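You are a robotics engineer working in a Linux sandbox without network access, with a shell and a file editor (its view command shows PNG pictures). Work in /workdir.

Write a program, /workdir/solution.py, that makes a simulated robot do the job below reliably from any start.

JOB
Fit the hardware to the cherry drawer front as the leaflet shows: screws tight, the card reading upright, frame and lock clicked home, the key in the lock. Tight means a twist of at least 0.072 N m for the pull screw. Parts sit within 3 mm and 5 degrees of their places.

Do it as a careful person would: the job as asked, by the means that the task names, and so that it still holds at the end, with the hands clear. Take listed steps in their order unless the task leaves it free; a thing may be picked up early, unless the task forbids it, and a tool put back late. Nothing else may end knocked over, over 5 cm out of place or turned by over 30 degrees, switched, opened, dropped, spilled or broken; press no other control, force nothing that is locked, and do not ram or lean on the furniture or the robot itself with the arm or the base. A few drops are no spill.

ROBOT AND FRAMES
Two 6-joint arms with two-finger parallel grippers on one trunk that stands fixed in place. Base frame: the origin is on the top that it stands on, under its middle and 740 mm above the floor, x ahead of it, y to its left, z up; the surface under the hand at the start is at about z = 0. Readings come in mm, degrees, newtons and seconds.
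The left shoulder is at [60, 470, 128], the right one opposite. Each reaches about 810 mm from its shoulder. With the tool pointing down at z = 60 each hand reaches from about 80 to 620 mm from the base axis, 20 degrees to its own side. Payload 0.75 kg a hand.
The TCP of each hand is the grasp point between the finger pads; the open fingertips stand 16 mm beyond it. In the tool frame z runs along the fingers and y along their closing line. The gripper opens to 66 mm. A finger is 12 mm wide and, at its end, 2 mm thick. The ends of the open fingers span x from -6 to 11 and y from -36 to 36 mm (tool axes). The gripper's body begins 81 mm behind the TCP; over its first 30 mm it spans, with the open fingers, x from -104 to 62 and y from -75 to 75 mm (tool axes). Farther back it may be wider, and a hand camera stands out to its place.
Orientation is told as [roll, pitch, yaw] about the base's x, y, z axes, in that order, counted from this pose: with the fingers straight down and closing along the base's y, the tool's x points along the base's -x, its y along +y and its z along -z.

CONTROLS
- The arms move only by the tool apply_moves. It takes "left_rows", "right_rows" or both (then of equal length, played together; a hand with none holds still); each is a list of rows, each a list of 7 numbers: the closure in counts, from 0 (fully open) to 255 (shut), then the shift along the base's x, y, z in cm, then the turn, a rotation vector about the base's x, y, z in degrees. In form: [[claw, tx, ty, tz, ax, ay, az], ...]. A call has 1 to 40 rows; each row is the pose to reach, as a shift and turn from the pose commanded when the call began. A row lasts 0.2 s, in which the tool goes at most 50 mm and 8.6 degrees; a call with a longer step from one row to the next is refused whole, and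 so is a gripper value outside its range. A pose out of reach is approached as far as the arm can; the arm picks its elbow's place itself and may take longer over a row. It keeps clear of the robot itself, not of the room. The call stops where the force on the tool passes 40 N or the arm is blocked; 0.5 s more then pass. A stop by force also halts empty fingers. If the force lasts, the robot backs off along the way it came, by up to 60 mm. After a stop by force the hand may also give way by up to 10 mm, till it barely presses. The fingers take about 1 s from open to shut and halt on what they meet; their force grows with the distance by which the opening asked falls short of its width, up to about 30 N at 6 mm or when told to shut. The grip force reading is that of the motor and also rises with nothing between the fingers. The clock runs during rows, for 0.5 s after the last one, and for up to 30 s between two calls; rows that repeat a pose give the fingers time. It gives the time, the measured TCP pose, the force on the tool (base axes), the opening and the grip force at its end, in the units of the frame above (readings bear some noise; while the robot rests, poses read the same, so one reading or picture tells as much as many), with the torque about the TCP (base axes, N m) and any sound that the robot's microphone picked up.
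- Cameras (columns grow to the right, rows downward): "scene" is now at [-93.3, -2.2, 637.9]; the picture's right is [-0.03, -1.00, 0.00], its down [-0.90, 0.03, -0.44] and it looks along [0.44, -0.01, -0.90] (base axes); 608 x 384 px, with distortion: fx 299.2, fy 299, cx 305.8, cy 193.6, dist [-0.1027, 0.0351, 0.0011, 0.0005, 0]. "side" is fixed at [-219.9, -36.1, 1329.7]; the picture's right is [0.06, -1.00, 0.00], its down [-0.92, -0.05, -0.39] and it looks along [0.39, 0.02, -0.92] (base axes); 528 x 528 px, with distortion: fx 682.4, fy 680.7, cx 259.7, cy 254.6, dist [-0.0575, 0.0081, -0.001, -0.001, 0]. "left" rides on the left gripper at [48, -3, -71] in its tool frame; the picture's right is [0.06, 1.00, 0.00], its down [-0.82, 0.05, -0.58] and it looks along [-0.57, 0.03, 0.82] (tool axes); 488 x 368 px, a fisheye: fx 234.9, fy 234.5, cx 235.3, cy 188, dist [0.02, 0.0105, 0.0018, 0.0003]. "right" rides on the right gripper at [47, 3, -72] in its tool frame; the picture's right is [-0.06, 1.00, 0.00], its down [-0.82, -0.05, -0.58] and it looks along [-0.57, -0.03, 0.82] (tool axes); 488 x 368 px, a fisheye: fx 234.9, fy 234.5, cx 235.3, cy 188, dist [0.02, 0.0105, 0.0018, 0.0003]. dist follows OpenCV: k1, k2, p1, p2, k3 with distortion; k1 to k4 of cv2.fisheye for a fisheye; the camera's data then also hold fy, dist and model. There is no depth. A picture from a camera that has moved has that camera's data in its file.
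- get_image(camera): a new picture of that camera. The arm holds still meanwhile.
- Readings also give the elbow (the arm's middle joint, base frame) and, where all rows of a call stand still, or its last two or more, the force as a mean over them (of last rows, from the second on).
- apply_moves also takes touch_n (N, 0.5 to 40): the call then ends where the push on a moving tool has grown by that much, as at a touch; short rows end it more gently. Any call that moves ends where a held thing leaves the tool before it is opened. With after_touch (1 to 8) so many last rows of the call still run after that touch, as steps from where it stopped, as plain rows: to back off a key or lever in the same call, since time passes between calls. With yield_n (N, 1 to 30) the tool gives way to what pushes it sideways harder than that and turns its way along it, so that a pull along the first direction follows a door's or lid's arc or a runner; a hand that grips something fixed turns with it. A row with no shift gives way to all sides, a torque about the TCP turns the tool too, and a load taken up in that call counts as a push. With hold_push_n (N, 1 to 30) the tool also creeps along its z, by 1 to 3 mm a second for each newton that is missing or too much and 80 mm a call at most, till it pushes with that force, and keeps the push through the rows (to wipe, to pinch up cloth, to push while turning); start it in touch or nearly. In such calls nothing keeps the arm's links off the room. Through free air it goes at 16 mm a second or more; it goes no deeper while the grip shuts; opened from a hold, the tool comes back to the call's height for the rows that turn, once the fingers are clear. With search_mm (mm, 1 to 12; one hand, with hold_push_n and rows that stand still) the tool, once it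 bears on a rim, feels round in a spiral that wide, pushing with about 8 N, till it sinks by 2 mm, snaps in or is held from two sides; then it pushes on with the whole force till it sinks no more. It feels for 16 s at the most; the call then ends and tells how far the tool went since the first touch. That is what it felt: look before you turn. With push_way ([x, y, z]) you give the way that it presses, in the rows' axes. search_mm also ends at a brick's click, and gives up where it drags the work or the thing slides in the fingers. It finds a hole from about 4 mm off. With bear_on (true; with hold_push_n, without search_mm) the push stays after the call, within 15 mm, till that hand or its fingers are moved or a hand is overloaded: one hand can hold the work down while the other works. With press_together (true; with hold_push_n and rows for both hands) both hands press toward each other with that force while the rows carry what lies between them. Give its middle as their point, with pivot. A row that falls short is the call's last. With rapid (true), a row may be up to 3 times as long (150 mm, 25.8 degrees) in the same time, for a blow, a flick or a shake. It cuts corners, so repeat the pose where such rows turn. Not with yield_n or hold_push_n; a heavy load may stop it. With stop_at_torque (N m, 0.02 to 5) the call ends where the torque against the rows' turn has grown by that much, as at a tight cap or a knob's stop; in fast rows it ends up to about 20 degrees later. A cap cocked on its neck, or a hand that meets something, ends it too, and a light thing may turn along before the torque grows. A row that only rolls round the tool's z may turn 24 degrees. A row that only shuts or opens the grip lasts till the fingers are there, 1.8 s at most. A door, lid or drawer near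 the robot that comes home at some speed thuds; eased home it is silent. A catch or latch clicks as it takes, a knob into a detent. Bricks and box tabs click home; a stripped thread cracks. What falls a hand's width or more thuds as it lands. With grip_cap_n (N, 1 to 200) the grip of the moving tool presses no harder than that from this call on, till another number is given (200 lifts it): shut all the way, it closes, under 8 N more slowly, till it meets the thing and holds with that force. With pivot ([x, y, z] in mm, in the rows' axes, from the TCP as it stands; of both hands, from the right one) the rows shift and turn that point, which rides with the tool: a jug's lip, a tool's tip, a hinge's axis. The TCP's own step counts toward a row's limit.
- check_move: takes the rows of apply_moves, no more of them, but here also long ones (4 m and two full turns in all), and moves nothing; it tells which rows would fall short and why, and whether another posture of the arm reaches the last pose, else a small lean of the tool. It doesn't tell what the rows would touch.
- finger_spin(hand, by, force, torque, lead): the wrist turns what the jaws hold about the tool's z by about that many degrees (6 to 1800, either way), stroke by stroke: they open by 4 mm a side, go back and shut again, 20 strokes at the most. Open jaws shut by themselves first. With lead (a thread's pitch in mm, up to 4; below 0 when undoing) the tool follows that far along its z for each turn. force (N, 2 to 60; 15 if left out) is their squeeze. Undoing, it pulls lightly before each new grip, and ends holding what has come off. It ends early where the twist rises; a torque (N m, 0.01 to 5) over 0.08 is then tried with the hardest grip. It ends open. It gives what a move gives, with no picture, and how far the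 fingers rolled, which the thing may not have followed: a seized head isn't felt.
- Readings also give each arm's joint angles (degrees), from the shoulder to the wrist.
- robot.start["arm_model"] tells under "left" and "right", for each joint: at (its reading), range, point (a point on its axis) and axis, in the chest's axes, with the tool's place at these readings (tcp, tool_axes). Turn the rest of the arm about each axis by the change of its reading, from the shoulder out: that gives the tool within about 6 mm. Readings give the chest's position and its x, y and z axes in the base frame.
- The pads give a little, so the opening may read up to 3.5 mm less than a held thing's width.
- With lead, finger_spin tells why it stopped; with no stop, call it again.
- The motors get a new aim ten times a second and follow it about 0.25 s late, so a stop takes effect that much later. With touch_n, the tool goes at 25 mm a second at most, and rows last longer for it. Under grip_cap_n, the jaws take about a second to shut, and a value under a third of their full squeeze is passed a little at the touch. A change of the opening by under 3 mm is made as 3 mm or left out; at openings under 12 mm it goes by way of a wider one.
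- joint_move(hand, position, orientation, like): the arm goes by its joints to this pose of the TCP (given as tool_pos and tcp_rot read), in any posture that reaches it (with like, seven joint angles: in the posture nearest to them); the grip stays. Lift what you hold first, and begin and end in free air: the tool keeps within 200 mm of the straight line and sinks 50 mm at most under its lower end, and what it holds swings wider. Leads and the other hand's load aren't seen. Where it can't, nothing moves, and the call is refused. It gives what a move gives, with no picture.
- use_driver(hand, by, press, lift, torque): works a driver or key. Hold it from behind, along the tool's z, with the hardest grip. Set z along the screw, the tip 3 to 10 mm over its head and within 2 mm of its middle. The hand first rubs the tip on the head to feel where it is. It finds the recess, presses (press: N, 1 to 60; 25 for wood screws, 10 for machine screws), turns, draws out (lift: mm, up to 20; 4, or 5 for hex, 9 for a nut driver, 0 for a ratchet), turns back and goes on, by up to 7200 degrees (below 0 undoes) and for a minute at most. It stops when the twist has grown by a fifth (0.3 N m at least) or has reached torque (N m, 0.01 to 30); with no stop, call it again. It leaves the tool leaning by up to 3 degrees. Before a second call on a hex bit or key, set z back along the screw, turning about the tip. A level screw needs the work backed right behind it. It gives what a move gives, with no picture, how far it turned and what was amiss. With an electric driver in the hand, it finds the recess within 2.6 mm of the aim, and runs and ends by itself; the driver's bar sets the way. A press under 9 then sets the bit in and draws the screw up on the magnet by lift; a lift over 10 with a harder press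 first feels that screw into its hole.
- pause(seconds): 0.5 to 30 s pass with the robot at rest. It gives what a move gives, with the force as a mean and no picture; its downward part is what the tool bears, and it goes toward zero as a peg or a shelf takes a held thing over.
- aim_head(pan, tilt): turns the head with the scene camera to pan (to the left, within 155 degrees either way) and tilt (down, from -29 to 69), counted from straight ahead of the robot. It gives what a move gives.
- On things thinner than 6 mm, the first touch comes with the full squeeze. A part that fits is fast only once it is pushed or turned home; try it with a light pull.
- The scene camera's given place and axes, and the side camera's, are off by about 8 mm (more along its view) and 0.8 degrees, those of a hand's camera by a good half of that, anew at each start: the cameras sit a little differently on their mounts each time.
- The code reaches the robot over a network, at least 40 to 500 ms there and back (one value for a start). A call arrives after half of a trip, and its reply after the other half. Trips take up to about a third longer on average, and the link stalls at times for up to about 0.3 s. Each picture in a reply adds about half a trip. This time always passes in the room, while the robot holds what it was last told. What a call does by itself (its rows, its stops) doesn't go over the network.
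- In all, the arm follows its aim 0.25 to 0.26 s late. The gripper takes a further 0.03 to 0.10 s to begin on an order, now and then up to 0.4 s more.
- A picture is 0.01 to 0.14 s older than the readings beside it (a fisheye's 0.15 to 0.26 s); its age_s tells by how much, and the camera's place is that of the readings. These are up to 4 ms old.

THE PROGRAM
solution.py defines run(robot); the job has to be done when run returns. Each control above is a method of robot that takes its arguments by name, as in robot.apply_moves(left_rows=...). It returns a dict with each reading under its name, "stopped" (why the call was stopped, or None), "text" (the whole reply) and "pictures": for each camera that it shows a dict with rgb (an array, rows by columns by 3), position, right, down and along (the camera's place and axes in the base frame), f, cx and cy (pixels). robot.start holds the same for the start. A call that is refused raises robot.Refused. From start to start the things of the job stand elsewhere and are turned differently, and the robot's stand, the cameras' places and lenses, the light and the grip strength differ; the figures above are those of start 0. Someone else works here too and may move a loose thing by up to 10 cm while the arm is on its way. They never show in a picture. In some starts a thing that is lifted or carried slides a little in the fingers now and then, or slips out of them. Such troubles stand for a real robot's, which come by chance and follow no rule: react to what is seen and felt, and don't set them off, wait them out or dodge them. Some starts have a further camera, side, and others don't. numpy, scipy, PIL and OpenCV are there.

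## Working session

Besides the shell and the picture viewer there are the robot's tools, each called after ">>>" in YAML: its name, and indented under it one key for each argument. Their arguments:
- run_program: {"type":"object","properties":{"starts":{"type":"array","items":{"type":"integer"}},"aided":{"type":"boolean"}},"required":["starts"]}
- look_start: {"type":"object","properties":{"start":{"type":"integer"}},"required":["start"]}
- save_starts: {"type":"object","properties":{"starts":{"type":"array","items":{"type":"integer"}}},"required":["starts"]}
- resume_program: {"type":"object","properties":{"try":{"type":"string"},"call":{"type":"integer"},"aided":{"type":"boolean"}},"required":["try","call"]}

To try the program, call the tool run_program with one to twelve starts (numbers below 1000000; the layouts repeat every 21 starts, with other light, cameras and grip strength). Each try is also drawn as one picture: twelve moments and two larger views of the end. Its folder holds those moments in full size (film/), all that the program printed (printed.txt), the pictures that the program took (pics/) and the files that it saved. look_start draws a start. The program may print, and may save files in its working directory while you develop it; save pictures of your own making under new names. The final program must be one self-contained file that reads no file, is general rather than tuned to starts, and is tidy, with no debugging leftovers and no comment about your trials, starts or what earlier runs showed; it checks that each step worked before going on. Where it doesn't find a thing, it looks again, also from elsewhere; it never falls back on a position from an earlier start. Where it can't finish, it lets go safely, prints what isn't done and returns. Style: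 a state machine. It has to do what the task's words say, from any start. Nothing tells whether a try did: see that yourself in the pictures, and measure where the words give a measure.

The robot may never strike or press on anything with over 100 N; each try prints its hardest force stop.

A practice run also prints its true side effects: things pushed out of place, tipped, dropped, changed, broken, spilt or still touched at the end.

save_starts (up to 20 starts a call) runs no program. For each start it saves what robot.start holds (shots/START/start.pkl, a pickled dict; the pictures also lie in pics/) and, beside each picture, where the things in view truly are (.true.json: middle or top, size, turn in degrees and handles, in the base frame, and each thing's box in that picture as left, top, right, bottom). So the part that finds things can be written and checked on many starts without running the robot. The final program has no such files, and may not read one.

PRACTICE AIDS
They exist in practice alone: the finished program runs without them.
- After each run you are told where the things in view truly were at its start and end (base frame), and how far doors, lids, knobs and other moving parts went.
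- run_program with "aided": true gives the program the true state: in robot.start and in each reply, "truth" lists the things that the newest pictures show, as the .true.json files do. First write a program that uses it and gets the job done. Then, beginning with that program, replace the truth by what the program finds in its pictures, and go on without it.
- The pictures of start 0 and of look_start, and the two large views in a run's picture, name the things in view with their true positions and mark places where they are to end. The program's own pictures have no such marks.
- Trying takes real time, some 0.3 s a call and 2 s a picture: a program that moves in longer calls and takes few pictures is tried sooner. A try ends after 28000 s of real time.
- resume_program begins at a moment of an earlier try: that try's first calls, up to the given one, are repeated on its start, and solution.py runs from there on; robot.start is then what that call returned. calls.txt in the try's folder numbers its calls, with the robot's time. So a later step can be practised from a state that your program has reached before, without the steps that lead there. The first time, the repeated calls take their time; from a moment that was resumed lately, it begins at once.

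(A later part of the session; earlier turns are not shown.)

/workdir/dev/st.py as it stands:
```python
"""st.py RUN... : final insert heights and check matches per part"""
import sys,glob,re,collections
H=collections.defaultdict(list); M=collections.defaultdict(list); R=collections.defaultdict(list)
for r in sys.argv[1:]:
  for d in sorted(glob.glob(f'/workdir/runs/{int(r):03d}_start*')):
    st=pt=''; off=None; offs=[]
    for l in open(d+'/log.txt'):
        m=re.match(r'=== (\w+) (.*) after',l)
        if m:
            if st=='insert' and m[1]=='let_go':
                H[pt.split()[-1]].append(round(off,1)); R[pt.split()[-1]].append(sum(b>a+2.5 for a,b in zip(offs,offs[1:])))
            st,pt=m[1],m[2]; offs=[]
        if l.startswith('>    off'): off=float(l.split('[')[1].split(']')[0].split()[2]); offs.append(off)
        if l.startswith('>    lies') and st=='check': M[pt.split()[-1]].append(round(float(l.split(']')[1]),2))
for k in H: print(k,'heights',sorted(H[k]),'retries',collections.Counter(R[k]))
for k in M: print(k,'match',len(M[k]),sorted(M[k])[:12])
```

>>> run_program:
  starts: [73,74,75,76,77,78,79,80,81,82,83,84]
  aided: true

```text
start 73: the program ran to its end; ended at 927 s after 563 calls; force stops 0; side effects: none; picture: runs/074_start73/film.png
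truly, at the start (base frame, mm): cherry drawer front middle [231.0, -35.0, 10.0], turned -91.0 degrees; pull backplate middle [351.0, 253.0, 26.0], turned -86.0 degrees; drawer pull middle [467.0, 260.0, 31.0], turned -86.0 degrees; label card middle [228.0, -431.0, 31.0], turned -90.0 degrees; lock ring middle [292.0, 249.0, 26.0], turned -86.0 degrees; drawer key middle [297.0, 189.0, 25.0], turned -86.0 degrees; pull screw middle [231.0, -281.0, 32.0], turned -61.0 degrees; pull screw middle [266.0, -262.0, 32.0], turned -61.0 degrees; card frame middle [412.0, 257.0, 16.0], turned -86.0 degrees; drawer lock middle [288.0, 309.0, 16.0], turned -86.0 degrees; electric cross screwdriver middle [396.0, -262.0, 159.0], turned -87.0 degrees; way bar (green end pushed in: it drives in; red: o middle [391.0, -262.0, 108.0], slid to 5.0 (shut -5.0, open 5.0); hardware board middle [377.0, 254.0, 14.0], turned -86.0 degrees; electric cross screwdriver shaft middle [397.0, -262.0, 55.0], turned to -0.0 degrees (shut 0.0, open 360.0); cross screwdriver middle [401.0, -345.0, 101.0], turned -87.0 degrees; tool block middle [399.0, -304.0, 35.0], turned -87.0 degrees
truly, at the end (base frame, mm): cherry drawer front middle [252.0, -6.0, 10.0], turned -6.0 degrees; pull backplate middle [248.0, -39.0, 20.0], turned -6.0 degrees; drawer pull middle [247.0, -40.0, 36.0], turned -6.0 degrees; label card middle [256.0, 26.0, 18.0], turned -6.0 degrees; lock ring middle [369.0, 14.0, 20.0], turned -6.0 degrees; drawer key middle [370.0, 13.0, 31.0], turned -7.0 degrees; pull screw middle [188.0, -33.0, 19.0], turned -8.0 degrees; pull screw middle [308.0, -46.0, 19.0], turned 176.0 degrees; card frame middle [255.0, 26.0, 19.0], turned -7.0 degrees; drawer lock middle [369.0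, 13.0, 16.0], turned -5.0 degrees; cross screwdriver middle [400.0, -345.0, 101.0], turned -87.0 degrees; card rest middle [228.0, -431.0, 15.0], turned -90.0 degrees; electric cross screwdriver middle [398.0, -263.0, 159.0], turned -73.0 degrees; way bar (green end pushed in: it drives in; red: o middle [393.0, -264.0, 109.0], slid to 5.0 (shut -5.0, open 5.0); screw block middle [246.0, -273.0, 15.0], turned -61.0 degrees; tool block middle [399.0, -304.0, 35.0], turned -87.0 degrees
truly, parts that move: way bar (green end pushed in: it drives in; red: o slides from -5 (shut) to 5 (open) mm: 5 at the start, 5 to 5 on the way, 5 at the end; electric cross screwdriver shaft turns from 0 (shut) to 360 (open) degrees: -0 at the start, -5376.7 to 0.2 on the way, -5376.7 at the end
563 All the hardware is fitted.

start 74: the program ran to its end; ended at 963 s after 549 calls; force stops 0; side effects: none; picture: runs/074_start74/film.png
truly, at the start (base frame, mm): cherry drawer front middle [279.0, -53.0, 10.0], turned -101.0 degrees; pull backplate middle [257.0, 250.0, 26.0], turned -87.0 degrees; drawer pull middle [372.0, 257.0, 31.0], turned -87.0 degrees; label card middle [267.0, -390.0, 31.0], turned -66.0 degrees; lock ring middle [198.0, 246.0, 26.0], turned -87.0 degrees; drawer key middle [202.0, 186.0, 25.0], turned -87.0 degrees; pull screw middle [299.0, -278.0, 32.0], turned -99.0 degrees; pull screw middle [339.0, -284.0, 32.0], turned -99.0 degrees; card frame middle [318.0, 253.0, 16.0], turned -87.0 degrees; drawer lock middle [194.0, 306.0, 16.0], turned -87.0 degrees; hardware board middle [283.0, 251.0, 14.0], turned -87.0 degrees; electric cross screwdriver middle [483.0, -265.0, 159.0], turned -86.0 degrees; way bar (green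 end pushed in: it drives in; red: o middle [478.0, -265.0, 108.0], slid to 5.0 (shut -5.0, open 5.0); screw block middle [319.0, -281.0, 15.0], turned -99.0 degrees; electric cross screwdriver shaft middle [483.0, -265.0, 55.0], turned to -0.0 degrees (shut 0.0, open 360.0); cross screwdriver middle [490.0, -348.0, 101.0], turned -86.0 degrees
truly, at the end (base frame, mm): cherry drawer front middle [268.0, -10.0, 10.0], turned 1.0 degrees; pull backplate middle [268.0, -43.0, 20.0], turned 1.0 degrees; drawer pull middle [268.0, -44.0, 36.0], turned 1.0 degrees; label card middle [268.0, 23.0, 18.0], turned 0.0 degrees; lock ring middle [382.0, 24.0, 20.0], turned 0.0 degrees; drawer key middle [383.0, 25.0, 31.0], turned 1.0 degrees; pull screw middle [208.0, -45.0, 19.0], turned 0.0 degrees; pull screw middle [328.0, -43.0, 19.0], turned 149.0 degrees; card frame middle [267.0, 22.0, 19.0], turned 1.0 degrees; drawer lock middle [382.0, 24.0, 16.0], turned 1.0 degrees; card rest middle [267.0, -390.0, 15.0], turned -66.0 degrees; cross screwdriver middle [490.0, -348.0, 101.0], turned -86.0 degrees; screw block middle [317.0, -281.0, 15.0], turned -98.0 degrees; electric cross screwdriver middle [481.0, -265.0, 159.0], turned -86.0 degrees; hardware board middle [282.0, 252.0, 14.0], turned -87.0 degrees; way bar (green end pushed in: it drives in; red: o middle [477.0, -265.0, 108.0], slid to 5.0 (shut -5.0, open 5.0)
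truly, parts that move: way bar (green end pushed in: it drives in; red: o slides from -5 (shut) to 5 (open) mm: 5 at the start, 5 to 5 on the way, 5 at the end; electric cross screwdriver shaft turns from 0 (shut) to 360 (open) degrees: -0 at the start, -4917.4 to -0 on the way, -4917.4 at the end
549 All the hardware is fitted.

start 75: the program ran to its end; ended at 824 s after 539 calls; force stops 0; side effects: none; picture: runs/074_start75/film.png
truly, at the start (base frame, mm): cherry drawer front middle [239.0, -56.0, 10.0], turned -85.0 degrees; pull backplate middle [195.0, 247.0, 26.0], turned -94.0 degrees; drawer pull middle [310.0, 238.0, 31.0], turned -94.0 degrees; label card middle [293.0, -418.0, 31.0], turned -56.0 degrees; lock ring middle [136.0, 252.0, 26.0], turned -94.0 degrees; drawer key middle [132.0, 192.0, 25.0], turned -94.0 degrees; pull screw middle [267.0, -302.0, 32.0], turned -95.0 degrees; pull screw middle [307.0, -305.0, 32.0], turned -95.0 degrees; card frame middle [255.0, 243.0, 16.0], turned -94.0 degrees; drawer lock middle [140.0, 311.0, 16.0], turned -94.0 degrees; electric cross screwdriver middle [418.0, -221.0, 159.0], turned -60.0 degrees; way bar (green end pushed in: it drives in; red: o middle [414.0, -224.0, 108.0], slid to 5.0 (shut -5.0, open 5.0); electric cross screwdriver shaft middle [419.0, -221.0, 55.0], turned to -0.0 degrees (shut 0.0, open 360.0); hardware board middle [220.0, 245.0, 14.0], turned -94.0 degrees; cross screwdriver middle [461.0, -293.0, 101.0], turned -60.0 degrees; tool block middle [440.0, -257.0, 35.0], turned -60.0 degrees
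truly, at the end (base frame, mm): cherry drawer front middle [254.0, -6.0, 10.0], turned 0.0 degrees; pull backplate middle [254.0, -39.0, 20.0], turned 0.0 degrees; drawer pull middle [254.0, -39.0, 36.0], turned 0.0 degrees; label card middle [254.0, 27.0, 18.0], turned 0.0 degrees; lock ring middle [369.0, 27.0, 20.0], turned -8.0 degrees; drawer key middle [370.0, 27.0, 31.0], turned -2.0 degrees; pull screw middle [194.0, -39.0, 19.0], turned 13.0 degrees; pull screw middle [314.0, -40.0, 19.0], turned 112.0 degrees; card frame middle [254.0, 26.0, 19.0], turned 0.0 degrees; drawer lock middle [369.0, 26.0, 16.0], turned -2.0 degrees; card rest middle [293.0, -418.0, 15.0], turned -56.0 degrees; screw block middle [286.0, -305.0, 15.0], turned -93.0 degrees; cross screwdriver middle [461.0, -293.0, 101.0], turned -60.0 degrees; electric cross screwdriver middle [417.0, -222.0, 159.0], turned -60.0 degrees; way bar (green end pushed in: it drives in; red: o middle [414.0, -224.0, 108.0], slid to 5.0 (shut -5.0, open 5.0); hardware board middle [220.0, 246.0, 14.0], turned -95.0 degrees
truly, parts that move: way bar (green end pushed in: it drives in; red: o slides from -5 (shut) to 5 (open) mm: 5 at the start, 5 to 5 on the way, 5 at the end; electric cross screwdriver shaft turns from 0 (shut) to 360 (open) degrees: -0 at the start, -5075.2 to -0 on the way, -5075.2 at the end
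539 All the hardware is fitted.

start 76: the program ran to its end; ended at 854 s after 555 calls; force stops 0; side effects: none; picture: runs/074_start76/film.png
truly, at the start (base frame, mm): cherry drawer front middle [312.0, -45.0, 10.0], turned -84.0 degrees; pull backplate middle [271.0, 285.0, 26.0], turned -67.0 degrees; drawer pull middle [378.0, 329.0, 31.0], turned -67.0 degrees; label card middle [229.0, -419.0, 31.0], turned -67.0 degrees; lock ring middle [216.0, 262.0, 26.0], turned -67.0 degrees; drawer key middle [240.0, 207.0, 25.0], turned -67.0 degrees; pull screw middle [160.0, -303.0, 32.0], turned -64.0 degrees; pull screw middle [196.0, -286.0, 32.0], turned -64.0 degrees; card frame middle [327.0, 308.0, 16.0], turned -67.0 degrees; drawer lock middle [193.0, 318.0, 16.0], turned -67.0 degrees; hardware board middle [295.0, 295.0, 14.0], turned -67.0 degrees; electric cross screwdriver middle [388.0, -331.0, 159.0], turned -87.0 degrees; way bar (green end pushed in: it drives in; red: o middle [383.0, -331.0, 108.0], slid to 5.0 (shut -5.0, open 5.0); electric cross screwdriver shaft middle [388.0, -331.0, 55.0], turned to -0.0 degrees (shut 0.0, open 360.0); screw block middle [178.0, -294.0, 15.0], turned -64.0 degrees; tool block middle [391.0, -373.0, 35.0], turned -87.0 degrees
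truly, at the end (base frame, mm): cherry drawer front middle [280.0, -19.0, 10.0], turned 10.0 degrees; pull backplate middle [285.0, -53.0, 20.0], turned 10.0 degrees; drawer pull middle [286.0, -53.0, 36.0], turned 10.0 degrees; label card middle [274.0, 13.0, 18.0], turned 10.0 degrees; lock ring middle [388.0, 31.0, 20.0], turned 10.0 degrees; drawer key middle [388.0, 32.0, 31.0], turned 11.0 degrees; pull screw middle [227.0, -63.0, 19.0], turned 15.0 degrees; pull screw middle [345.0, -43.0, 19.0], turned -143.0 degrees; card frame middle [275.0, 12.0, 19.0], turned 10.0 degrees; drawer lock middle [388.0, 31.0, 16.0], turned 11.0 degrees; cross screwdriver middle [393.0, -414.0, 101.0], turned -87.0 degrees; electric cross screwdriver middle [386.0, -332.0, 159.0], turned -87.0 degrees; way bar (green end pushed in: it drives in; red: o middle [382.0, -332.0, 108.0], slid to 5.0 (shut -5.0, open 5.0); card rest middle [229.0, -419.0, 15.0], turned -67.0 degrees; tool block middle [391.0, -373.0, 35.0], turned -87.0 degrees; screw block middle [176.0, -295.0, 15.0], turned -65.0 degrees
truly, parts that move: way bar (green end pushed in: it drives in; red: o slides from -5 (shut) to 5 (open) mm: 5 at the start, 5 to 5 on the way, 5 at the end; electric cross screwdriver shaft turns from 0 (shut) to 360 (open) degrees: -0 at the start, -4839.8 to 0.2 on the way, -4839.8 at the end
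555 All the hardware is fitted.

start 77: the program ran to its end; ended at 866 s after 553 calls; force stops 0; side effects: none; picture: runs/074_start77/film.png
truly, at the start (base frame, mm): cherry drawer front middle [282.0, -64.0, 10.0], turned -76.0 degrees; pull backplate middle [320.0, 289.0, 26.0], turned -73.0 degrees; drawer pull middle [431.0, 324.0, 31.0], turned -73.0 degrees; label card middle [196.0, -357.0, 31.0], turned -91.0 degrees; lock ring middle [264.0, 271.0, 26.0], turned -73.0 degrees; drawer key middle [283.0, 214.0, 25.0], turned -73.0 degrees; pull screw middle [299.0, -308.0, 32.0], turned -75.0 degrees; pull screw middle [337.0, -298.0, 32.0], turned -75.0 degrees; card frame middle [378.0, 307.0, 16.0], turned -73.0 degrees; drawer lock middle [246.0, 328.0, 16.0], turned -73.0 degrees; hardware board middle [345.0, 297.0, 14.0], turned -73.0 degrees; electric cross screwdriver middle [484.0, -274.0, 159.0], turned -56.0 degrees; way bar (green end pushed in: it drives in; red: o middle [480.0, -276.0, 108.0], slid to 5.0 (shut -5.0, open 5.0); screw block middle [318.0, -303.0, 15.0], turned -75.0 degrees; tool block middle [508.0, -308.0, 35.0], turned -56.0 degrees; drawer front leaflet middle [676.0, 28.0, 133.0], turned -91.0 degrees
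truly, at the end (base frame, mm): cherry drawer front middle [277.0, -24.0, 10.0], turned 9.0 degrees; pull backplate middle [282.0, -58.0, 20.0], turned 9.0 degrees; drawer pull middle [282.0, -58.0, 36.0], turned 8.0 degrees; label card middle [272.0, 8.0, 18.0], turned 9.0 degrees; lock ring middle [386.0, 25.0, 20.0], turned 9.0 degrees; drawer key middle [386.0, 25.0, 31.0], turned 8.0 degrees; pull screw middle [223.0, -67.0, 19.0], turned 50.0 degrees; pull screw middle [342.0, -49.0, 19.0], turned -178.0 degrees; card frame middle [272.0, 7.0, 19.0], turned 9.0 degrees; drawer lock middle [386.0, 25.0, 16.0], turned 8.0 degrees; card rest middle [196.0, -357.0, 15.0], turned -91.0 degrees; screw block middle [317.0, -303.0, 15.0], turned -75.0 degrees; electric cross screwdriver middle [484.0, -276.0, 159.0], turned -56.0 degrees; hardware board middle [344.0, 297.0, 14.0], turned -73.0 degrees; way bar (green end pushed in: it drives in; red: o middle [480.0, -277.0, 108.0], slid to 5.0 (shut -5.0, open 5.0); cross screwdriver middle [532.0, -342.0, 101.0], turned -56.0 degrees
truly, parts that move: way bar (green end pushed in: it drives in; red: o slides from -5 (shut) to 5 (open) mm: 5 at the start, 5 to 5 on the way, 5 at the end; electric cross screwdriver shaft turns from 0 (shut) to 360 (open) degrees: -0 at the start, -4785.3 to -0 on the way, -4785.3 at the end
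553 All the hardware is fitted.

start 78: the program ran to its end; ended at 983 s after 584 calls; force stops 0; side effects: none; picture: runs/074_start78/film.png
truly, at the start (base frame, mm): cherry drawer front middle [318.0, -34.0, 10.0], turned -101.0 degrees; pull backplate middle [287.0, 280.0, 26.0], turned -82.0 degrees; drawer pull middle [402.0, 296.0, 31.0], turned -82.0 degrees; label card middle [176.0, -376.0, 31.0], turned -67.0 degrees; lock ring middle [229.0, 272.0, 26.0], turned -82.0 degrees; drawer key middle [238.0, 213.0, 25.0], turned -82.0 degrees; pull screw middle [235.0, -265.0, 32.0], turned -101.0 degrees; pull screw middle [274.0, -273.0, 32.0], turned -101.0 degrees; card frame middle [348.0, 289.0, 16.0], turned -82.0 degrees; drawer lock middle [221.0, 332.0, 16.0], turned -82.0 degrees; hardware board middle [313.0, 284.0, 14.0], turned -82.0 degrees; screw block middle [255.0, -269.0, 15.0], turned -101.0 degrees; electric cross screwdriver middle [430.0, -343.0, 159.0], turned -107.0 degrees; way bar (green end pushed in: it drives in; red: o middle [425.0, -341.0, 108.0], slid to 5.0 (shut -5.0, open 5.0); drawer front leaflet middle [661.0, -48.0, 133.0], turned -105.0 degrees; electric cross screwdriver shaft middle [431.0, -342.0, 55.0], turned to -0.0 degrees (shut 0.0, open 360.0)
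truly, at the end (base frame, mm): cherry drawer front middle [271.0, -14.0, 10.0], turned 5.0 degrees; pull backplate middle [274.0, -48.0, 20.0], turned 5.0 degrees; drawer pull middle [275.0, -48.0, 36.0], turned 5.0 degrees; label card middle [269.0, 18.0, 18.0], turned 5.0 degrees; lock ring middle [383.0, 28.0, 20.0], turned 5.0 degrees; drawer key middle [383.0, 28.0, 31.0], turned 5.0 degrees; pull screw middle [215.0, -54.0, 19.0], turned -15.0 degrees; pull screw middle [334.0, -43.0, 19.0], turned 174.0 degrees; card frame middle [269.0, 17.0, 19.0], turned 5.0 degrees; drawer lock middle [383.0, 27.0, 16.0], turned 5.0 degrees; cross screwdriver middle [407.0, -423.0, 101.0], turned -107.0 degrees; electric cross screwdriver middle [428.0, -343.0, 159.0], turned -106.0 degrees; way bar (green end pushed in: it drives in; red: o middle [425.0, -341.0, 108.0], slid to 5.0 (shut -5.0, open 5.0); card rest middle [176.0, -376.0, 15.0], turned -67.0 degrees; tool block middle [419.0, -383.0, 35.0], turned -107.0 degrees; screw block middle [255.0, -271.0, 15.0], turned -101.0 degrees
truly, parts that move: way bar (green end pushed in: it drives in; red: o slides from -5 (shut) to 5 (open) mm: 5 at the start, 5 to 5 on the way, 5 at the end; electric cross screwdriver shaft turns from 0 (shut) to 360 (open) degrees: -0 at the start, -4880 to 0.2 on the way, -4879.8 at the end
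584 All the hardware is fitted.

start 79: the program ran to its end; ended at 943 s after 614 calls; force stops 0; side effects: none; picture: runs/074_start79/film.png
truly, at the start (base frame, mm): cherry drawer front middle [245.0, -76.0, 10.0], turned -92.0 degrees; pull backplate middle [297.0, 247.0, 26.0], turned -90.0 degrees; drawer pull middle [413.0, 247.0, 31.0], turned -90.0 degrees; label card middle [278.0, -397.0, 31.0], turned -105.0 degrees; lock ring middle [238.0, 247.0, 26.0], turned -90.0 degrees; drawer key middle [239.0, 187.0, 25.0], turned -90.0 degrees; pull screw middle [190.0, -298.0, 32.0], turned -101.0 degrees; pull screw middle [229.0, -305.0, 32.0], turned -101.0 degrees; card frame middle [358.0, 247.0, 16.0], turned -90.0 degrees; drawer lock middle [238.0, 307.0, 16.0], turned -90.0 degrees; electric cross screwdriver middle [382.0, -324.0, 159.0], turned -96.0 degrees; way bar (green end pushed in: it drives in; red: o middle [378.0, -323.0, 108.0], slid to 5.0 (shut -5.0, open 5.0); electric cross screwdriver shaft middle [383.0, -324.0, 55.0], turned to -0.0 degrees (shut 0.0, open 360.0); screw block middle [209.0, -301.0, 15.0], turned -101.0 degrees; hardware board middle [323.0, 247.0, 14.0], turned -90.0 degrees; cross screwdriver middle [374.0, -407.0, 101.0], turned -96.0 degrees
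truly, at the end (base frame, mm): cherry drawer front middle [274.0, -18.0, 10.0], turned 5.0 degrees; pull backplate middle [277.0, -51.0, 20.0], turned 4.0 degrees; drawer pull middle [277.0, -52.0, 36.0], turned 4.0 degrees; label card middle [271.0, 15.0, 18.0], turned 4.0 degrees; lock ring middle [386.0, 24.0, 20.0], turned -7.0 degrees; drawer key middle [386.0, 24.0, 31.0], turned 4.0 degrees; pull screw middle [217.0, -56.0, 19.0], turned -31.0 degrees; pull screw middle [336.0, -47.0, 19.0], turned 152.0 degrees; card frame middle [271.0, 14.0, 19.0], turned 4.0 degrees; drawer lock middle [386.0, 23.0, 16.0], turned 5.0 degrees; cross screwdriver middle [374.0, -407.0, 101.0], turned -96.0 degrees; electric cross screwdriver middle [381.0, -324.0, 159.0], turned -96.0 degrees; way bar (green end pushed in: it drives in; red: o middle [377.0, -323.0, 108.0], slid to 5.0 (shut -5.0, open 5.0); card rest middle [278.0, -397.0, 15.0], turned -105.0 degrees; tool block middle [379.0, -366.0, 35.0], turned -96.0 degrees; electric cross screwdriver shaft middle [383.0, -324.0, 55.0], turned to -4899.5 degrees (shut 0.0, open 360.0)
truly, parts that move: way bar (green end pushed in: it drives in; red: o slides from -5 (shut) to 5 (open) mm: 5 at the start, 5 to 5 on the way, 5 at the end; electric cross screwdriver shaft turns from 0 (shut) to 360 (open) degrees: -0 at the start, -4899.7 to -0 on the way, -4899.5 at the end
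41 Trouble in carry: the left arm was stopped: stopped in row 11 (left hand): the held thing left the t
350 Trouble in lift: the right arm was stopped: stopped in row 4 (right hand): the held thing left the t
354 Trouble in take: the card lies too close to the screwdrivers
614 All the hardware is fitted.

start 80: the program ran to its end; ended at 998 s after 576 calls; force stops 0; side effects: none; picture: runs/074_start80/film.png
truly, at the start (base frame, mm): cherry drawer front middle [252.0, -66.0, 10.0], turned -87.0 degrees; pull backplate middle [338.0, 261.0, 26.0], turned -103.0 degrees; drawer pull middle [451.0, 235.0, 31.0], turned -103.0 degrees; label card middle [330.0, -353.0, 31.0], turned -84.0 degrees; lock ring middle [280.0, 274.0, 26.0], turned -103.0 degrees; drawer key middle [268.0, 215.0, 25.0], turned -103.0 degrees; pull screw middle [199.0, -305.0, 32.0], turned -100.0 degrees; pull screw middle [238.0, -312.0, 32.0], turned -100.0 degrees; card frame middle [397.0, 247.0, 16.0], turned -103.0 degrees; drawer lock middle [294.0, 332.0, 16.0], turned -103.0 degrees; electric cross screwdriver middle [503.0, -301.0, 159.0], turned -125.0 degrees; hardware board middle [363.0, 255.0, 14.0], turned -103.0 degrees; way bar (green end pushed in: it drives in; red: o middle [500.0, -298.0, 108.0], slid to 5.0 (shut -5.0, open 5.0); electric cross screwdriver shaft middle [504.0, -301.0, 55.0], turned to -0.0 degrees (shut 0.0, open 360.0); cross screwdriver middle [457.0, -370.0, 101.0], turned -125.0 degrees; screw block middle [219.0, -308.0, 15.0], turned -100.0 degrees
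truly, at the end (base frame, mm): cherry drawer front middle [277.0, -22.0, 10.0], turned 4.0 degrees; pull backplate middle [279.0, -56.0, 20.0], turned 4.0 degrees; drawer pull middle [279.0, -56.0, 36.0], turned 5.0 degrees; label card middle [275.0, 11.0, 18.0], turned 4.0 degrees; lock ring middle [389.0, 19.0, 20.0], turned 3.0 degrees; drawer key middle [389.0, 19.0, 31.0], turned 4.0 degrees; pull screw middle [220.0, -60.0, 19.0], turned -2.0 degrees; pull screw middle [339.0, -51.0, 19.0], turned -173.0 degrees; card frame middle [274.0, 10.0, 19.0], turned 4.0 degrees; drawer lock middle [389.0, 19.0, 16.0], turned 5.0 degrees; cross screwdriver middle [457.0, -370.0, 101.0], turned -125.0 degrees; card rest middle [330.0, -353.0, 15.0], turned -84.0 degrees; screw block middle [215.0, -310.0, 15.0], turned -101.0 degrees; electric cross screwdriver middle [503.0, -301.0, 159.0], turned -125.0 degrees; way bar (green end pushed in: it drives in; red: o middle [499.0, -299.0, 108.0], slid to 5.0 (shut -5.0, open 5.0); tool block middle [480.0, -336.0, 35.0], turned -125.0 degrees
truly, parts that move: way bar (green end pushed in: it drives in; red: o slides from -5 (shut) to 5 (open) mm: 5 at the start, 5 to 5 on the way, 5 at the end; electric cross screwdriver shaft turns from 0 (shut) to 360 (open) degrees: -0 at the start, -4865.7 to 0.2 on the way, -4865.7 at the end
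576 All the hardware is fitted.

start 81: the program ran to its end; ended at 1012 s after 578 calls; force stops 0; side effects: none; picture: runs/074_start81/film.png
truly, at the start (base frame, mm): cherry drawer front middle [308.0, -65.0, 10.0], turned -88.0 degrees; pull backplate middle [325.0, 284.0, 26.0], turned -71.0 degrees; drawer pull middle [435.0, 321.0, 31.0], turned -71.0 degrees; label card middle [361.0, -311.0, 31.0], turned -60.0 degrees; lock ring middle [269.0, 265.0, 26.0], turned -71.0 degrees; drawer key middle [289.0, 208.0, 25.0], turned -71.0 degrees; pull screw middle [188.0, -291.0, 32.0], turned -107.0 degrees; pull screw middle [226.0, -303.0, 32.0], turned -107.0 degrees; card frame middle [383.0, 303.0, 16.0], turned -71.0 degrees; drawer lock middle [250.0, 321.0, 16.0], turned -71.0 degrees; hardware board middle [350.0, 292.0, 14.0], turned -71.0 degrees; electric cross screwdriver middle [469.0, -310.0, 159.0], turned -78.0 degrees; way bar (green end pushed in: it drives in; red: o middle [465.0, -311.0, 108.0], slid to 5.0 (shut -5.0, open 5.0); card rest middle [361.0, -311.0, 15.0], turned -60.0 degrees; screw block middle [207.0, -297.0, 15.0], turned -107.0 degrees; drawer front leaflet middle [700.0, -137.0, 133.0], turned -89.0 degrees
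truly, at the end (base frame, mm): cherry drawer front middle [283.0, -30.0, 10.0], turned 10.0 degrees; pull backplate middle [289.0, -64.0, 20.0], turned 10.0 degrees; drawer pull middle [289.0, -64.0, 36.0], turned 10.0 degrees; label card middle [278.0, 2.0, 18.0], turned 10.0 degrees; lock ring middle [391.0, 22.0, 20.0], turned 10.0 degrees; drawer key middle [391.0, 22.0, 31.0], turned 11.0 degrees; pull screw middle [230.0, -74.0, 19.0], turned -4.0 degrees; pull screw middle [348.0, -53.0, 19.0], turned 162.0 degrees; card frame middle [277.0, 1.0, 19.0], turned 10.0 degrees; drawer lock middle [391.0, 21.0, 16.0], turned 11.0 degrees; electric cross screwdriver middle [469.0, -309.0, 159.0], turned -78.0 degrees; cross screwdriver middle [487.0, -391.0, 101.0], turned -78.0 degrees; screw block middle [204.0, -299.0, 15.0], turned -109.0 degrees; way bar (green end pushed in: it drives in; red: o middle [465.0, -310.0, 108.0], slid to 5.0 (shut -5.0, open 5.0); card rest middle [361.0, -311.0, 15.0], turned -60.0 degrees; hardware board middle [349.0, 293.0, 14.0], turned -71.0 degrees
truly, parts that move: way bar (green end pushed in: it drives in; red: o slides from -5 (shut) to 5 (open) mm: 5 at the start, 5 to 5 on the way, 5 at the end; electric cross screwdriver shaft turns from 0 (shut) to 360 (open) degrees: -0 at the start, -4894.4 to -0 on the way, -4894.4 at the end
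578 All the hardware is fitted.

start 82: the program ran to its end; ended at 1126 s after 616 calls; force stops 0; side effects: none; picture: runs/074_start82/film.png
truly, at the start (base frame, mm): cherry drawer front middle [272.0, -46.0, 10.0], turned -90.0 degrees; pull backplate middle [272.0, 262.0, 26.0], turned -71.0 degrees; drawer pull middle [382.0, 300.0, 31.0], turned -71.0 degrees; label card middle [248.0, -431.0, 31.0], turned -87.0 degrees; lock ring middle [217.0, 243.0, 26.0], turned -71.0 degrees; drawer key middle [237.0, 187.0, 25.0], turned -71.0 degrees; pull screw middle [203.0, -311.0, 32.0], turned -93.0 degrees; pull screw middle [243.0, -314.0, 32.0], turned -93.0 degrees; card frame middle [330.0, 282.0, 16.0], turned -71.0 degrees; drawer lock middle [197.0, 300.0, 16.0], turned -71.0 degrees; electric cross screwdriver middle [485.0, -255.0, 159.0], turned -72.0 degrees; way bar (green end pushed in: it drives in; red: o middle [480.0, -256.0, 108.0], slid to 5.0 (shut -5.0, open 5.0); hardware board middle [297.0, 271.0, 14.0], turned -71.0 degrees; electric cross screwdriver shaft middle [486.0, -254.0, 55.0], turned to -0.0 degrees (shut 0.0, open 360.0); screw block middle [223.0, -312.0, 15.0], turned -93.0 degrees; cross screwdriver middle [512.0, -334.0, 101.0], turned -72.0 degrees
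truly, at the end (base frame, mm): cherry drawer front middle [265.0, -20.0, 10.0], turned 1.0 degrees; pull backplate middle [265.0, -54.0, 20.0], turned 1.0 degrees; drawer pull middle [265.0, -54.0, 36.0], turned 0.0 degrees; label card middle [265.0, 12.0, 18.0], turned 1.0 degrees; lock ring middle [379.0, 14.0, 20.0], turned 0.0 degrees; drawer key middle [379.0, 14.0, 31.0], turned 0.0 degrees; pull screw middle [205.0, -55.0, 19.0], turned -8.0 degrees; pull screw middle [325.0, -53.0, 19.0], turned -169.0 degrees; card frame middle [264.0, 12.0, 19.0], turned 1.0 degrees; drawer lock middle [379.0, 13.0, 16.0], turned 0.0 degrees; card rest middle [248.0, -431.0, 15.0], turned -87.0 degrees; screw block middle [218.0, -315.0, 15.0], turned -91.0 degrees; cross screwdriver middle [512.0, -334.0, 101.0], turned -72.0 degrees; electric cross screwdriver middle [483.0, -256.0, 159.0], turned -72.0 degrees; hardware board middle [297.0, 271.0, 14.0], turned -71.0 degrees; way bar (green end pushed in: it drives in; red: o middle [479.0, -256.0, 108.0], slid to 5.0 (shut -5.0, open 5.0)
truly, parts that move: way bar (green end pushed in: it drives in; red: o slides from -5 (shut) to 5 (open) mm: 5 at the start, 5 to 5 on the way, 5 at the end; electric cross screwdriver shaft turns from 0 (shut) to 360 (open) degrees: -0 at the start, -5108.1 to -0 on the way, -5108.1 at the end
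616 All the hardware is fitted.

start 83: the program ran to its end; ended at 897 s after 503 calls; force stops 0; side effects: none; picture: runs/074_start83/film.png
truly, at the start (base frame, mm): cherry drawer front middle [238.0, -51.0, 10.0], turned -81.0 degrees; pull backplate middle [313.0, 278.0, 26.0], turned -60.0 degrees; drawer pull middle [413.0, 337.0, 31.0], turned -60.0 degrees; label card middle [317.0, -328.0, 31.0], turned -105.0 degrees; lock ring middle [262.0, 249.0, 26.0], turned -60.0 degrees; drawer key middle [293.0, 197.0, 25.0], turned -60.0 degrees; pull screw middle [150.0, -275.0, 32.0], turned -94.0 degrees; pull screw middle [190.0, -278.0, 32.0], turned -94.0 degrees; card frame middle [366.0, 309.0, 16.0], turned -60.0 degrees; drawer lock middle [232.0, 300.0, 16.0], turned -60.0 degrees; electric cross screwdriver middle [447.0, -241.0, 159.0], turned -60.0 degrees; hardware board middle [336.0, 292.0, 14.0], turned -60.0 degrees; way bar (green end pushed in: it drives in; red: o middle [443.0, -244.0, 108.0], slid to 5.0 (shut -5.0, open 5.0); electric cross screwdriver shaft middle [448.0, -241.0, 55.0], turned to -0.0 degrees (shut 0.0, open 360.0); screw block middle [170.0, -276.0, 15.0], turned -94.0 degrees; tool block middle [469.0, -277.0, 35.0], turned -60.0 degrees
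truly, at the end (base frame, mm): cherry drawer front middle [270.0, -6.0, 10.0], turned -5.0 degrees; pull backplate middle [267.0, -40.0, 20.0], turned -5.0 degrees; drawer pull middle [268.0, -40.0, 36.0], turned -5.0 degrees; label card middle [273.0, 26.0, 18.0], turned -5.0 degrees; lock ring middle [388.0, 16.0, 20.0], turned -6.0 degrees; drawer key middle [388.0, 16.0, 31.0], turned -4.0 degrees; pull screw middle [207.0, -35.0, 19.0], turned -49.0 degrees; pull screw middle [327.0, -45.0, 19.0], turned 167.0 degrees; card frame middle [273.0, 26.0, 19.0], turned -5.0 degrees; drawer lock middle [388.0, 16.0, 16.0], turned -6.0 degrees; card rest middle [317.0, -328.0, 15.0], turned -105.0 degrees; electric cross screwdriver middle [448.0, -242.0, 159.0], turned -61.0 degrees; cross screwdriver middle [490.0, -313.0, 101.0], turned -60.0 degrees; screw block middle [169.0, -277.0, 15.0], turned -94.0 degrees; hardware board middle [335.0, 292.0, 14.0], turned -60.0 degrees; way bar (green end pushed in: it drives in; red: o middle [444.0, -244.0, 109.0], slid to 5.0 (shut -5.0, open 5.0)
truly, parts that move: way bar (green end pushed in: it drives in; red: o slides from -5 (shut) to 5 (open) mm: 5 at the start, 5 to 5 on the way, 5 at the end; electric cross screwdriver shaft turns from 0 (shut) to 360 (open) degrees: -0 at the start, -4785.5 to 0.1 on the way, -4785.5 at the end
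503 All the hardware is fitted.

start 84: the program ran to its end; ended at 1066 s after 636 calls; force stops 0; side effects: none; picture: runs/074_start84/film.png
truly, at the start (base frame, mm): cherry drawer front middle [232.0, -15.0, 10.0], turned -83.0 degrees; pull backplate middle [387.0, 289.0, 26.0], turned -88.0 degrees; drawer pull middle [503.0, 293.0, 31.0], turned -88.0 degrees; label card middle [183.0, -358.0, 31.0], turned -52.0 degrees; lock ring middle [328.0, 288.0, 26.0], turned -88.0 degrees; drawer key middle [331.0, 228.0, 25.0], turned -88.0 degrees; pull screw middle [234.0, -257.0, 32.0], turned -78.0 degrees; pull screw middle [273.0, -249.0, 32.0], turned -78.0 degrees; card frame middle [448.0, 291.0, 16.0], turned -88.0 degrees; drawer lock middle [326.0, 348.0, 16.0], turned -88.0 degrees; electric cross screwdriver middle [382.0, -285.0, 159.0], turned -99.0 degrees; way bar (green end pushed in: it drives in; red: o middle [377.0, -284.0, 108.0], slid to 5.0 (shut -5.0, open 5.0); electric cross screwdriver shaft middle [383.0, -285.0, 55.0], turned to -0.0 degrees (shut 0.0, open 360.0); hardware board middle [413.0, 290.0, 14.0], turned -88.0 degrees; screw block middle [253.0, -253.0, 15.0], turned -78.0 degrees; cross screwdriver middle [370.0, -367.0, 101.0], turned -99.0 degrees
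truly, at the end (base frame, mm): cherry drawer front middle [256.0, 1.0, 10.0], turned -5.0 degrees; pull backplate middle [253.0, -33.0, 20.0], turned -5.0 degrees; drawer pull middle [253.0, -33.0, 36.0], turned -5.0 degrees; label card middle [260.0, 34.0, 18.0], turned -5.0 degrees; lock ring middle [374.0, 23.0, 20.0], turned -6.0 degrees; drawer key middle [374.0, 23.0, 31.0], turned -6.0 degrees; pull screw middle [193.0, -27.0, 19.0], turned -27.0 degrees; pull screw middle [313.0, -38.0, 19.0], turned 156.0 degrees; card frame middle [259.0, 33.0, 19.0], turned -5.0 degrees; drawer lock middle [374.0, 23.0, 16.0], turned -6.0 degrees; cross screwdriver middle [370.0, -367.0, 101.0], turned -99.0 degrees; electric cross screwdriver middle [381.0, -286.0, 159.0], turned -99.0 degrees; way bar (green end pushed in: it drives in; red: o middle [377.0, -285.0, 108.0], slid to 5.0 (shut -5.0, open 5.0); card rest middle [183.0, -358.0, 15.0], turned -52.0 degrees; tool block middle [376.0, -327.0, 35.0], turned -99.0 degrees; screw block middle [253.0, -254.0, 15.0], turned -79.0 degrees
truly, parts that move: way bar (green end pushed in: it drives in; red: o slides from -5 (shut) to 5 (open) mm: 5 at the start, 5 to 5 on the way, 5 at the end; electric cross screwdriver shaft turns from 0 (shut) to 360 (open) degrees: -0 at the start, -4887.8 to 1 on the way, -4887.6 at the end
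328 Trouble in drive: the screw did not run in
636 All the hardware is fitted.
```

```bash
cd /workdir && cat dev/lg.py | head -60; python3 dev/lg.py runs/074_start84 from=300 to=345 2>&1 | cut -c1-170 | head -70
```

```text
"""lg.py run [start=N] [part=name] [from=call] [to=call] [all=1|2] : compact log"""
import sys,glob,re
a=dict(x.split('=') for x in sys.argv[2:])
for d in sorted(glob.glob(f"/workdir/runs/{int(sys.argv[1]):03d}_start{a.get('start','*')}")):
  n=0; part=''; out=[]; print('#####',d[-12:])
  for l in open(d+'/log.txt'):
    m=re.match(r'(\d+) ',l)
    if m: n=int(m[1])
    if l.startswith('==='): part=l
    if not int(a.get('from',0))<=n<=int(a.get('to',1e9)) or not re.search(a.get('part',''),part): continue
    l=l.rstrip()
    if 'get_image' in l: continue
    if l.startswith('   fit'):
        w=l.split()
        if a.get('all')=='2': print(re.sub(r' +',' ',l))
        else: print(f' {w[0][3:]}:{w[3].lstrip("0")}',end='')
        continue
    if m and 'all' not in a and not re.search(r"g-?[\d.]+ +\S",l) and re.search('apply_moves|aim_head|pause',l): continue
    if l.startswith('> lean') and 'lean' not in a: continue
    if l.startswith('> held') and 'all' not in a and 'held' not in a: continue
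    if l.startswith('  ') and 'tb' not in a: continue
    l=re.sub(r'(\.\d)\d+',r'\1',l) if l[0]=='>' else l
    print(re.sub(r' +',' ',l.replace('apply_moves','mv').replace(', ',' ').replace('after call ','@'))[:int(a.get('w',260))])
Traceback (most recent call last):
  File "/workdir/dev/lg.py", line 4, in <module>
    for d in sorted(glob.glob(f"/workdir/runs/{int(sys.argv[1]):03d}_start{a.get('start','*')}")):
                                               ~~~^^^^^^^^^^^^^
ValueError: invalid literal for int() with base 10: 'runs/074_start84'
```

```bash
cd /workdir && python3 dev/lg.py 74 start=84 from=285 to=365 w=200 | head -90
```

```text
##### /074_start84
290 490.6 mv [] r [196.1 -21.7 187.4] [0.5 0.9 87.9] F[5.0 11.1 17.8] w41.5 g33.0 ['heard: click']
 456:.90 457:.90 458:.84> bit [-60.0 -32.9 26.2] [0.0 0.3]
> sunk [1.0 2.0 2.9 4.5 6.0] click
=== aim_bit tightening @294 t=497.8
 459:.91 460:.92 461:.91> driver [ 2.3 -0.3 162.1] 0.9
 462:.99 463:.86 464:.94 465:.93> driver [ 2.5 -0.3 162.1] 0.9
 466:.89 467:.92 468:.87> bit [ 61.0 -36.8 47.4] [-0.0 -0.6]
 469:.90 470:.90 471:.61> bit [ 59.8 -32.8 39.2] [0.0 0.1]
 472:.91 473:.91 474:.62> bit [ 59.0 -33.6 37.0] [0.1 0.3]
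 475:.89 476:.89 477:.60> bit [ 60.3 -33.9 36.7] [0.2 0.2]
=== drive tightening @318 t=536.9
324 549.6 mv [] r [314.9 -32.9 191.6] [0.4 0.2 87.3] F[11.2 16.5 19.2] w41.5 g32.4 ['heard: click']
 478:.91 479:.91 480:.58> bit [ 59.6 -33.7 30.1] [0.3 0.3]
> sunk [-1.7 -0.3 0.7 1.9] click
> truth [315. -33. 233.] [('cross screwdriver' [370.0 -367.0 101.0] -99.0 1) ('electric cross screwdriver' [313.0 -37.0 221.0] -4.0 1)]
> Trouble in drive: the screw did not run in
=== recover tightening @328 t=556.6
=== aim_bit tightening @331 t=568.3
 481:.92 482:.67 483:.91> driver [ 1.7 -0.1 165.5] 0.9
 484:.99 485:.97 486:.90 487:.90> driver [ 1.7 -0.2 165.5] 0.8
 488:.89 489:.89 490:.85> bit [ 58.7 -36.3 42.7] [0.5 0.0]
 491:.88 492:.89 493:.80> bit [ 60.7 -34.6 37.2] [-0.0 0.5]
 494:.89 495:.89 496:.78> bit [ 59.8 -34.0 37.5] [-0.0 0.5]
=== drive tightening @348 t=595.9
352 604.4 mv [] r [315.2 -31.3 191.2] [0.6 0.6 88.3] F[4.6 8.1 15.8] w41.5 g33.0 ['heard: click']
 497:.89 498:.89 499:.82> bit [ 59.7 -33.5 26.1] [0.2 0.6]
> sunk [5.1 5.8] click
=== return_driver tightening @356 t=611.6
 500:.85 501:.90 502:.90> driver [ 3.8 0.2 165.5] 0.8
 503:.88 504:.94 505:.95> driver [ 2.9 0.0 165.4] 0.9
 506:.85 507:.92 508:.88 509:.88> driver [ 2.6 0.0 165.3] 0.8
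 510:.85 511:.85> dock [0.2 0.2 0.3]
```

```bash
cd /workdir && python3 dev/lg.py 74 start=79 from=343 to=400 w=200 | head -70; python3 dev/st.py 74 | head -40
```

```text
##### /074_start79
 455:.85 456:.85 457:1.00> grasp [0.2 0.2 0.1]
> width 37.4
=== lift card @346 t=554.4
 458:1.00 459:1.00 460:1.00350 561.4 mv [] r [268.8 -431.6 74.2] [-1.2 -3.0 -101.7] F[-0.6 -0.6 -0.1] w26.1 g0.0 stopped in row 4 (right hand): the held thing left the tool; the commanded pose is now the measured one ['stopped 
> truth [ 269. -432. 74.] [('label card' [276.0 -400.0 31.0] -105.0 0)]
> Trouble in lift: the right arm was stopped: stopped in row 4 (right hand): the held thing left the tool
=== recover card @350 t=561.4
=== seek card @352 t=565.2
 461:.40> hunt [ 277.8 -420.5 -0.2] -103.5 [4.6 1.2 ] 1.0
=== take card @354 t=568.4
> truth [ 283. -354. 260.] [('label card' [276.0 -400.0 31.0] -105.0 0)]
> Trouble in take: the card lies too close to the screwdrivers
=== recover card @354 t=568.4
=== seek card @355 t=571.3
 462:.00> hunt [ 277.4 -403.6 34.9] -102.6 [-6.9 -0.1] 0.9
=== take card @357 t=576.3
358 576.3 check_move [] r None None FNone wNone gNone ['every row is in reach']
> grasp gap 8.3 spin -115.8 [30. 0. 10.] [0. 0. 0.]
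 463:.95 464:.95361 582.9 check_move [] r None None FNone wNone gNone ['every row is in reach']
> grasp gap 21.9 spin -130.8 [ 0. 0. 10.] [0. 0. 0.]
 465:1.00 466:1.00 467:1.00 468:1.00 469:1.00 470:1.00 471:1.00 472:1.00> grasp [-0.7 -0.3 -0.3]
> width 37.4
=== lift card @373 t=597.4
 473:1.00 474:1.00 475:1.00 476:1.00 477:1.00 478:1.00=== carry card @378 t=603.7
 479:.76 480:.76 481:.76 482:.94> off [-5.4 5.2 51.8 -0.0 1.3 -0.7]
 483:1.00 484:1.00 485:1.00 486:.96 487:.96> off [ 0.2 0.2 19.5 0.2 0.1 -0.2]
=== lay card @382 t=612.7
 488:1.00 489:1.00 490:1.00 491:.89 492:.89> off [-0.3 0.0 3.1 -0.1 -0.4 0.1]
 493:1.00 494:1.00 495:1.00 496:.90 497:.90> off [ 0.1 -0.0 3.2 -0.1 -0.4 0.0]
=== let_go card @386 t=616.4
=== check card @389 t=621.5
 498:.98 499:.98 500:1.00 501:1.00 502:1.00> lies [-0.2 0.1 0.2 0.0 0.0 0.0] 1.0
=== move_on card @390 t=621.5
=== choose card @391 t=623.5
=== take frame @392 t=629.1
> grasp gap 405.8 spin -51.5 [ 0. 0. 16.8] [0. 0. 0.]
 503:.95 504:1.00> grasp gap 406.5 spin -52.2 [ 0. 0. 16.8] [0. 0. 0.]
 505:.90 506:.90 507:1.00 508:.86 509:.87 510:1.00pull heights [-1.3, -1.3, -1.1, -1.0, -0.7, -0.6, -0.6, -0.4, -0.4, 0.1, 0.2, 0.6] retries Counter({0: 5, 1: 4, 2: 2, 3: 1})
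screw heights [1.8, 2.0, 2.1, 2.1, 2.2, 2.3, 2.4, 2.5, 2.7, 2.8, 2.8, 2.9, 3.2, 3.2, 3.3, 3.5, 3.7, 3.9, 4.1, 4.2, 4.4, 4.5, 4.5, 4.9] retries Counter({0: 18, 1: 5, 2: 1})
frame heights [0.1, 0.3, 0.4, 0.5, 0.5, 0.5, 0.6, 0.6, 0.9, 0.9, 1.2, 1.3] retries Counter({0: 11, 1: 1})
lock heights [4.1, 4.1, 4.1, 4.4, 4.6, 5.0, 5.3, 5.5, 5.6, 5.7, 6.9, 7.6] retries Counter({0: 12})
key heights [-2.0, -1.6, -1.5, -1.4, -1.2, -1.1, -0.9, -0.9, -0.8, -0.6, -0.6, 0.1] retries Counter({0: 12})
plate match 12 [0.96, 0.96, 0.97, 0.97, 0.99, 1.0, 1.0, 1.0, 1.0, 1.0, 1.0, 1.0]
pull match 12 [0.84, 0.84, 0.92, 0.92, 0.93, 0.94, 0.95, 0.95, 0.97, 0.97, 1.0, 1.0]
screw match 24 [0.68, 0.74, 0.74, 0.74, 0.79, 0.79, 0.82, 0.82, 0.82, 0.82, 0.82, 0.82]
card match 23 [0.98, 0.98, 0.98, 0.98, 0.98, 0.98, 1.0, 1.0, 1.0, 1.0, 1.0, 1.0]
ring match 29 [0.54, 0.61, 0.62, 0.63, 0.67, 0.67, 0.7, 0.7, 0.72, 0.72, 0.74, 0.74]
lock match 12 [0.63, 0.76, 0.76, 0.76, 0.78, 0.78, 0.83, 0.85, 0.85, 0.89, 0.89, 0.91]
key match 12 [0.96, 0.97, 0.97, 1.0, 1.0, 1.0, 1.0, 1.0, 1.0, 1.0, 1.0, 1.0]
frame match 3 [0.95, 1.0, 1.0]
```

```bash
cd /workdir && ls; ls dev; grep -l "use_driver" runs/*/calls.txt 2>/dev/null | head; grep -rh "clutch\|N m" runs/0[0-4]*/printed.txt 2>/dev/null | cut -c1-260 | sort | uniq -c | sort -rn | head -12
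```

```text
build.py
dev
pics
runs
shots
solution.py
src
start0
base0.py
clear.py
ed.py
eye.py
fr.py
fr2.py
fr3.py
fr4.py
g1.py
g2.py
g3.py
g4.py
id.py
id10.py
id11.py
id12.py
id13.py
id14.py
id2.py
id3.py
id4.py
id5.py
id6.py
id7.py
id8.py
id9.py
kin.py
lay.py
lg.py
lib.py
lies.py
mock.py
mont.py
ms.py
nj.py
plot.py
show.py
slide.py
slide2.py
st.py
sv.py
t1.py
t10.py
t11.py
t12.py
t13.py
t14.py
t15.py
t16.py
t2.py
t3.py
t4.py
t5.py
t6.py
t7.py
t8.py
t9.py
vis0.py
wrap.py
runs/035_start0/calls.txt
runs/047_start0/calls.txt
```

```bash
cd /workdir && python3 dev/lg.py 74 start=79 part=ring w=160 | sed -n '/let_go/,$p' | head -50;  python3 dev/lg.py 74 start=73 part='return_driver|drive ' w=200 | head -40
```

```text
=== let_go ring @465 t=731.5
=== check ring @468 t=736.6
 595:1.00 596:1.00 597:.50 598:.52 599:.54> lies [ 0.5 -0.5 0.0 0.0 0.0 0. ] 0.5
=== tuck ring @469 t=736.6
 600:1.00 601:.97> tuck [-0. -1.] [ -0.1 -20.7 1.1]
> tuck 4.5 [ -0.2 -18.4 3.9]
=== stand_off ring @482 t=758.3
=== check ring @483 t=759.9
 602:1.00 603:1.00 604:.74 605:.70 606:.70> lies [ 0.3 -0.3 0.3 0.0 -0.0 -0. ] 0.7
=== tuck ring @484 t=759.9
 607:1.00 608:.86> tuck [ 1. -0.] [22.6 0.0 1.7]
> tuck 4.3 [19.9 0.9 2.4]
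=== stand_off ring @497 t=781.8
=== check ring @498 t=783.4
 609:1.00 610:1.00 611:.98 612:1.00 613:.98> lies [-0.7 -0.2 -0.0 0.0 0.0 -0.1 ] 1.0
=== move_on ring @499 t=783.4
=== choose ring @500 t=785.5
##### /074_start73
=== drive tightening @225 t=388.9
232 403.5 mv [] r [190.8 -24.6 187.8] [-1.1 -0.4 90.8] F[1.8 2.0 8.7] w41.6 g32.9 ['heard: click']
 384:.93 385:.93 386:.92> bit [-59.5 -32.5 26.7] [-0.1 -0.9]
> sunk [1.5 2.6 3.5 5.4 5.4] click
=== drive tightening @250 t=434.1
256 446.3 mv [] r [311.7 -34.6 187.5] [-0.8 0.2 89.2] F[4.7 7.4 11.1] w41.6 g32.9 ['heard: click']
 400:.88 401:.88 402:.73> bit [ 60.3 -32.6 26.2 ] [0.5 0.0]
> sunk [1.0 2.5 4.3 5.8] click
=== return_driver tightening @260 t=453.3
 403:.97 404:.91 405:.92> driver [ 3.4 -0.6 158.4] 0.9
 406:.94 407:.94 408:.94> driver [ 3.6 -0.4 157.9] 0.9
 409:.84 410:.92 411:.92 412:.92> driver [ 3.5 -0.5 158.0] 0.9
 413:.86 414:.86> dock [-0.2 0.2 0.7]
 415:.94 416:.94 417:.95> driver [ 3.3 -0.5 158.6] 0.9
 418:.84 419:.84> dock [-0.9 -0.0 0.1]
 420:.94 421:.94 422:.94> driver [ 3.5 -0.5 158.1] 0.9
 423:.86 424:.86> dock [ 0.1 0.2 -1.2]
> dock [-3.0 -1.3 -2.9]
```

```bash
cd /workdir; grep -n "use_driver" runs/035_start0/calls.txt runs/047_start0/calls.txt | cut -c1-300; grep -h -i "turned\|twist" runs/035_start0/printed.txt runs/047_start0/printed.txt | cut -c1-500 | head
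```

```text
runs/035_start0/calls.txt:141:141 243.8 s use_driver
runs/047_start0/calls.txt:145:145 249.7 s use_driver
```

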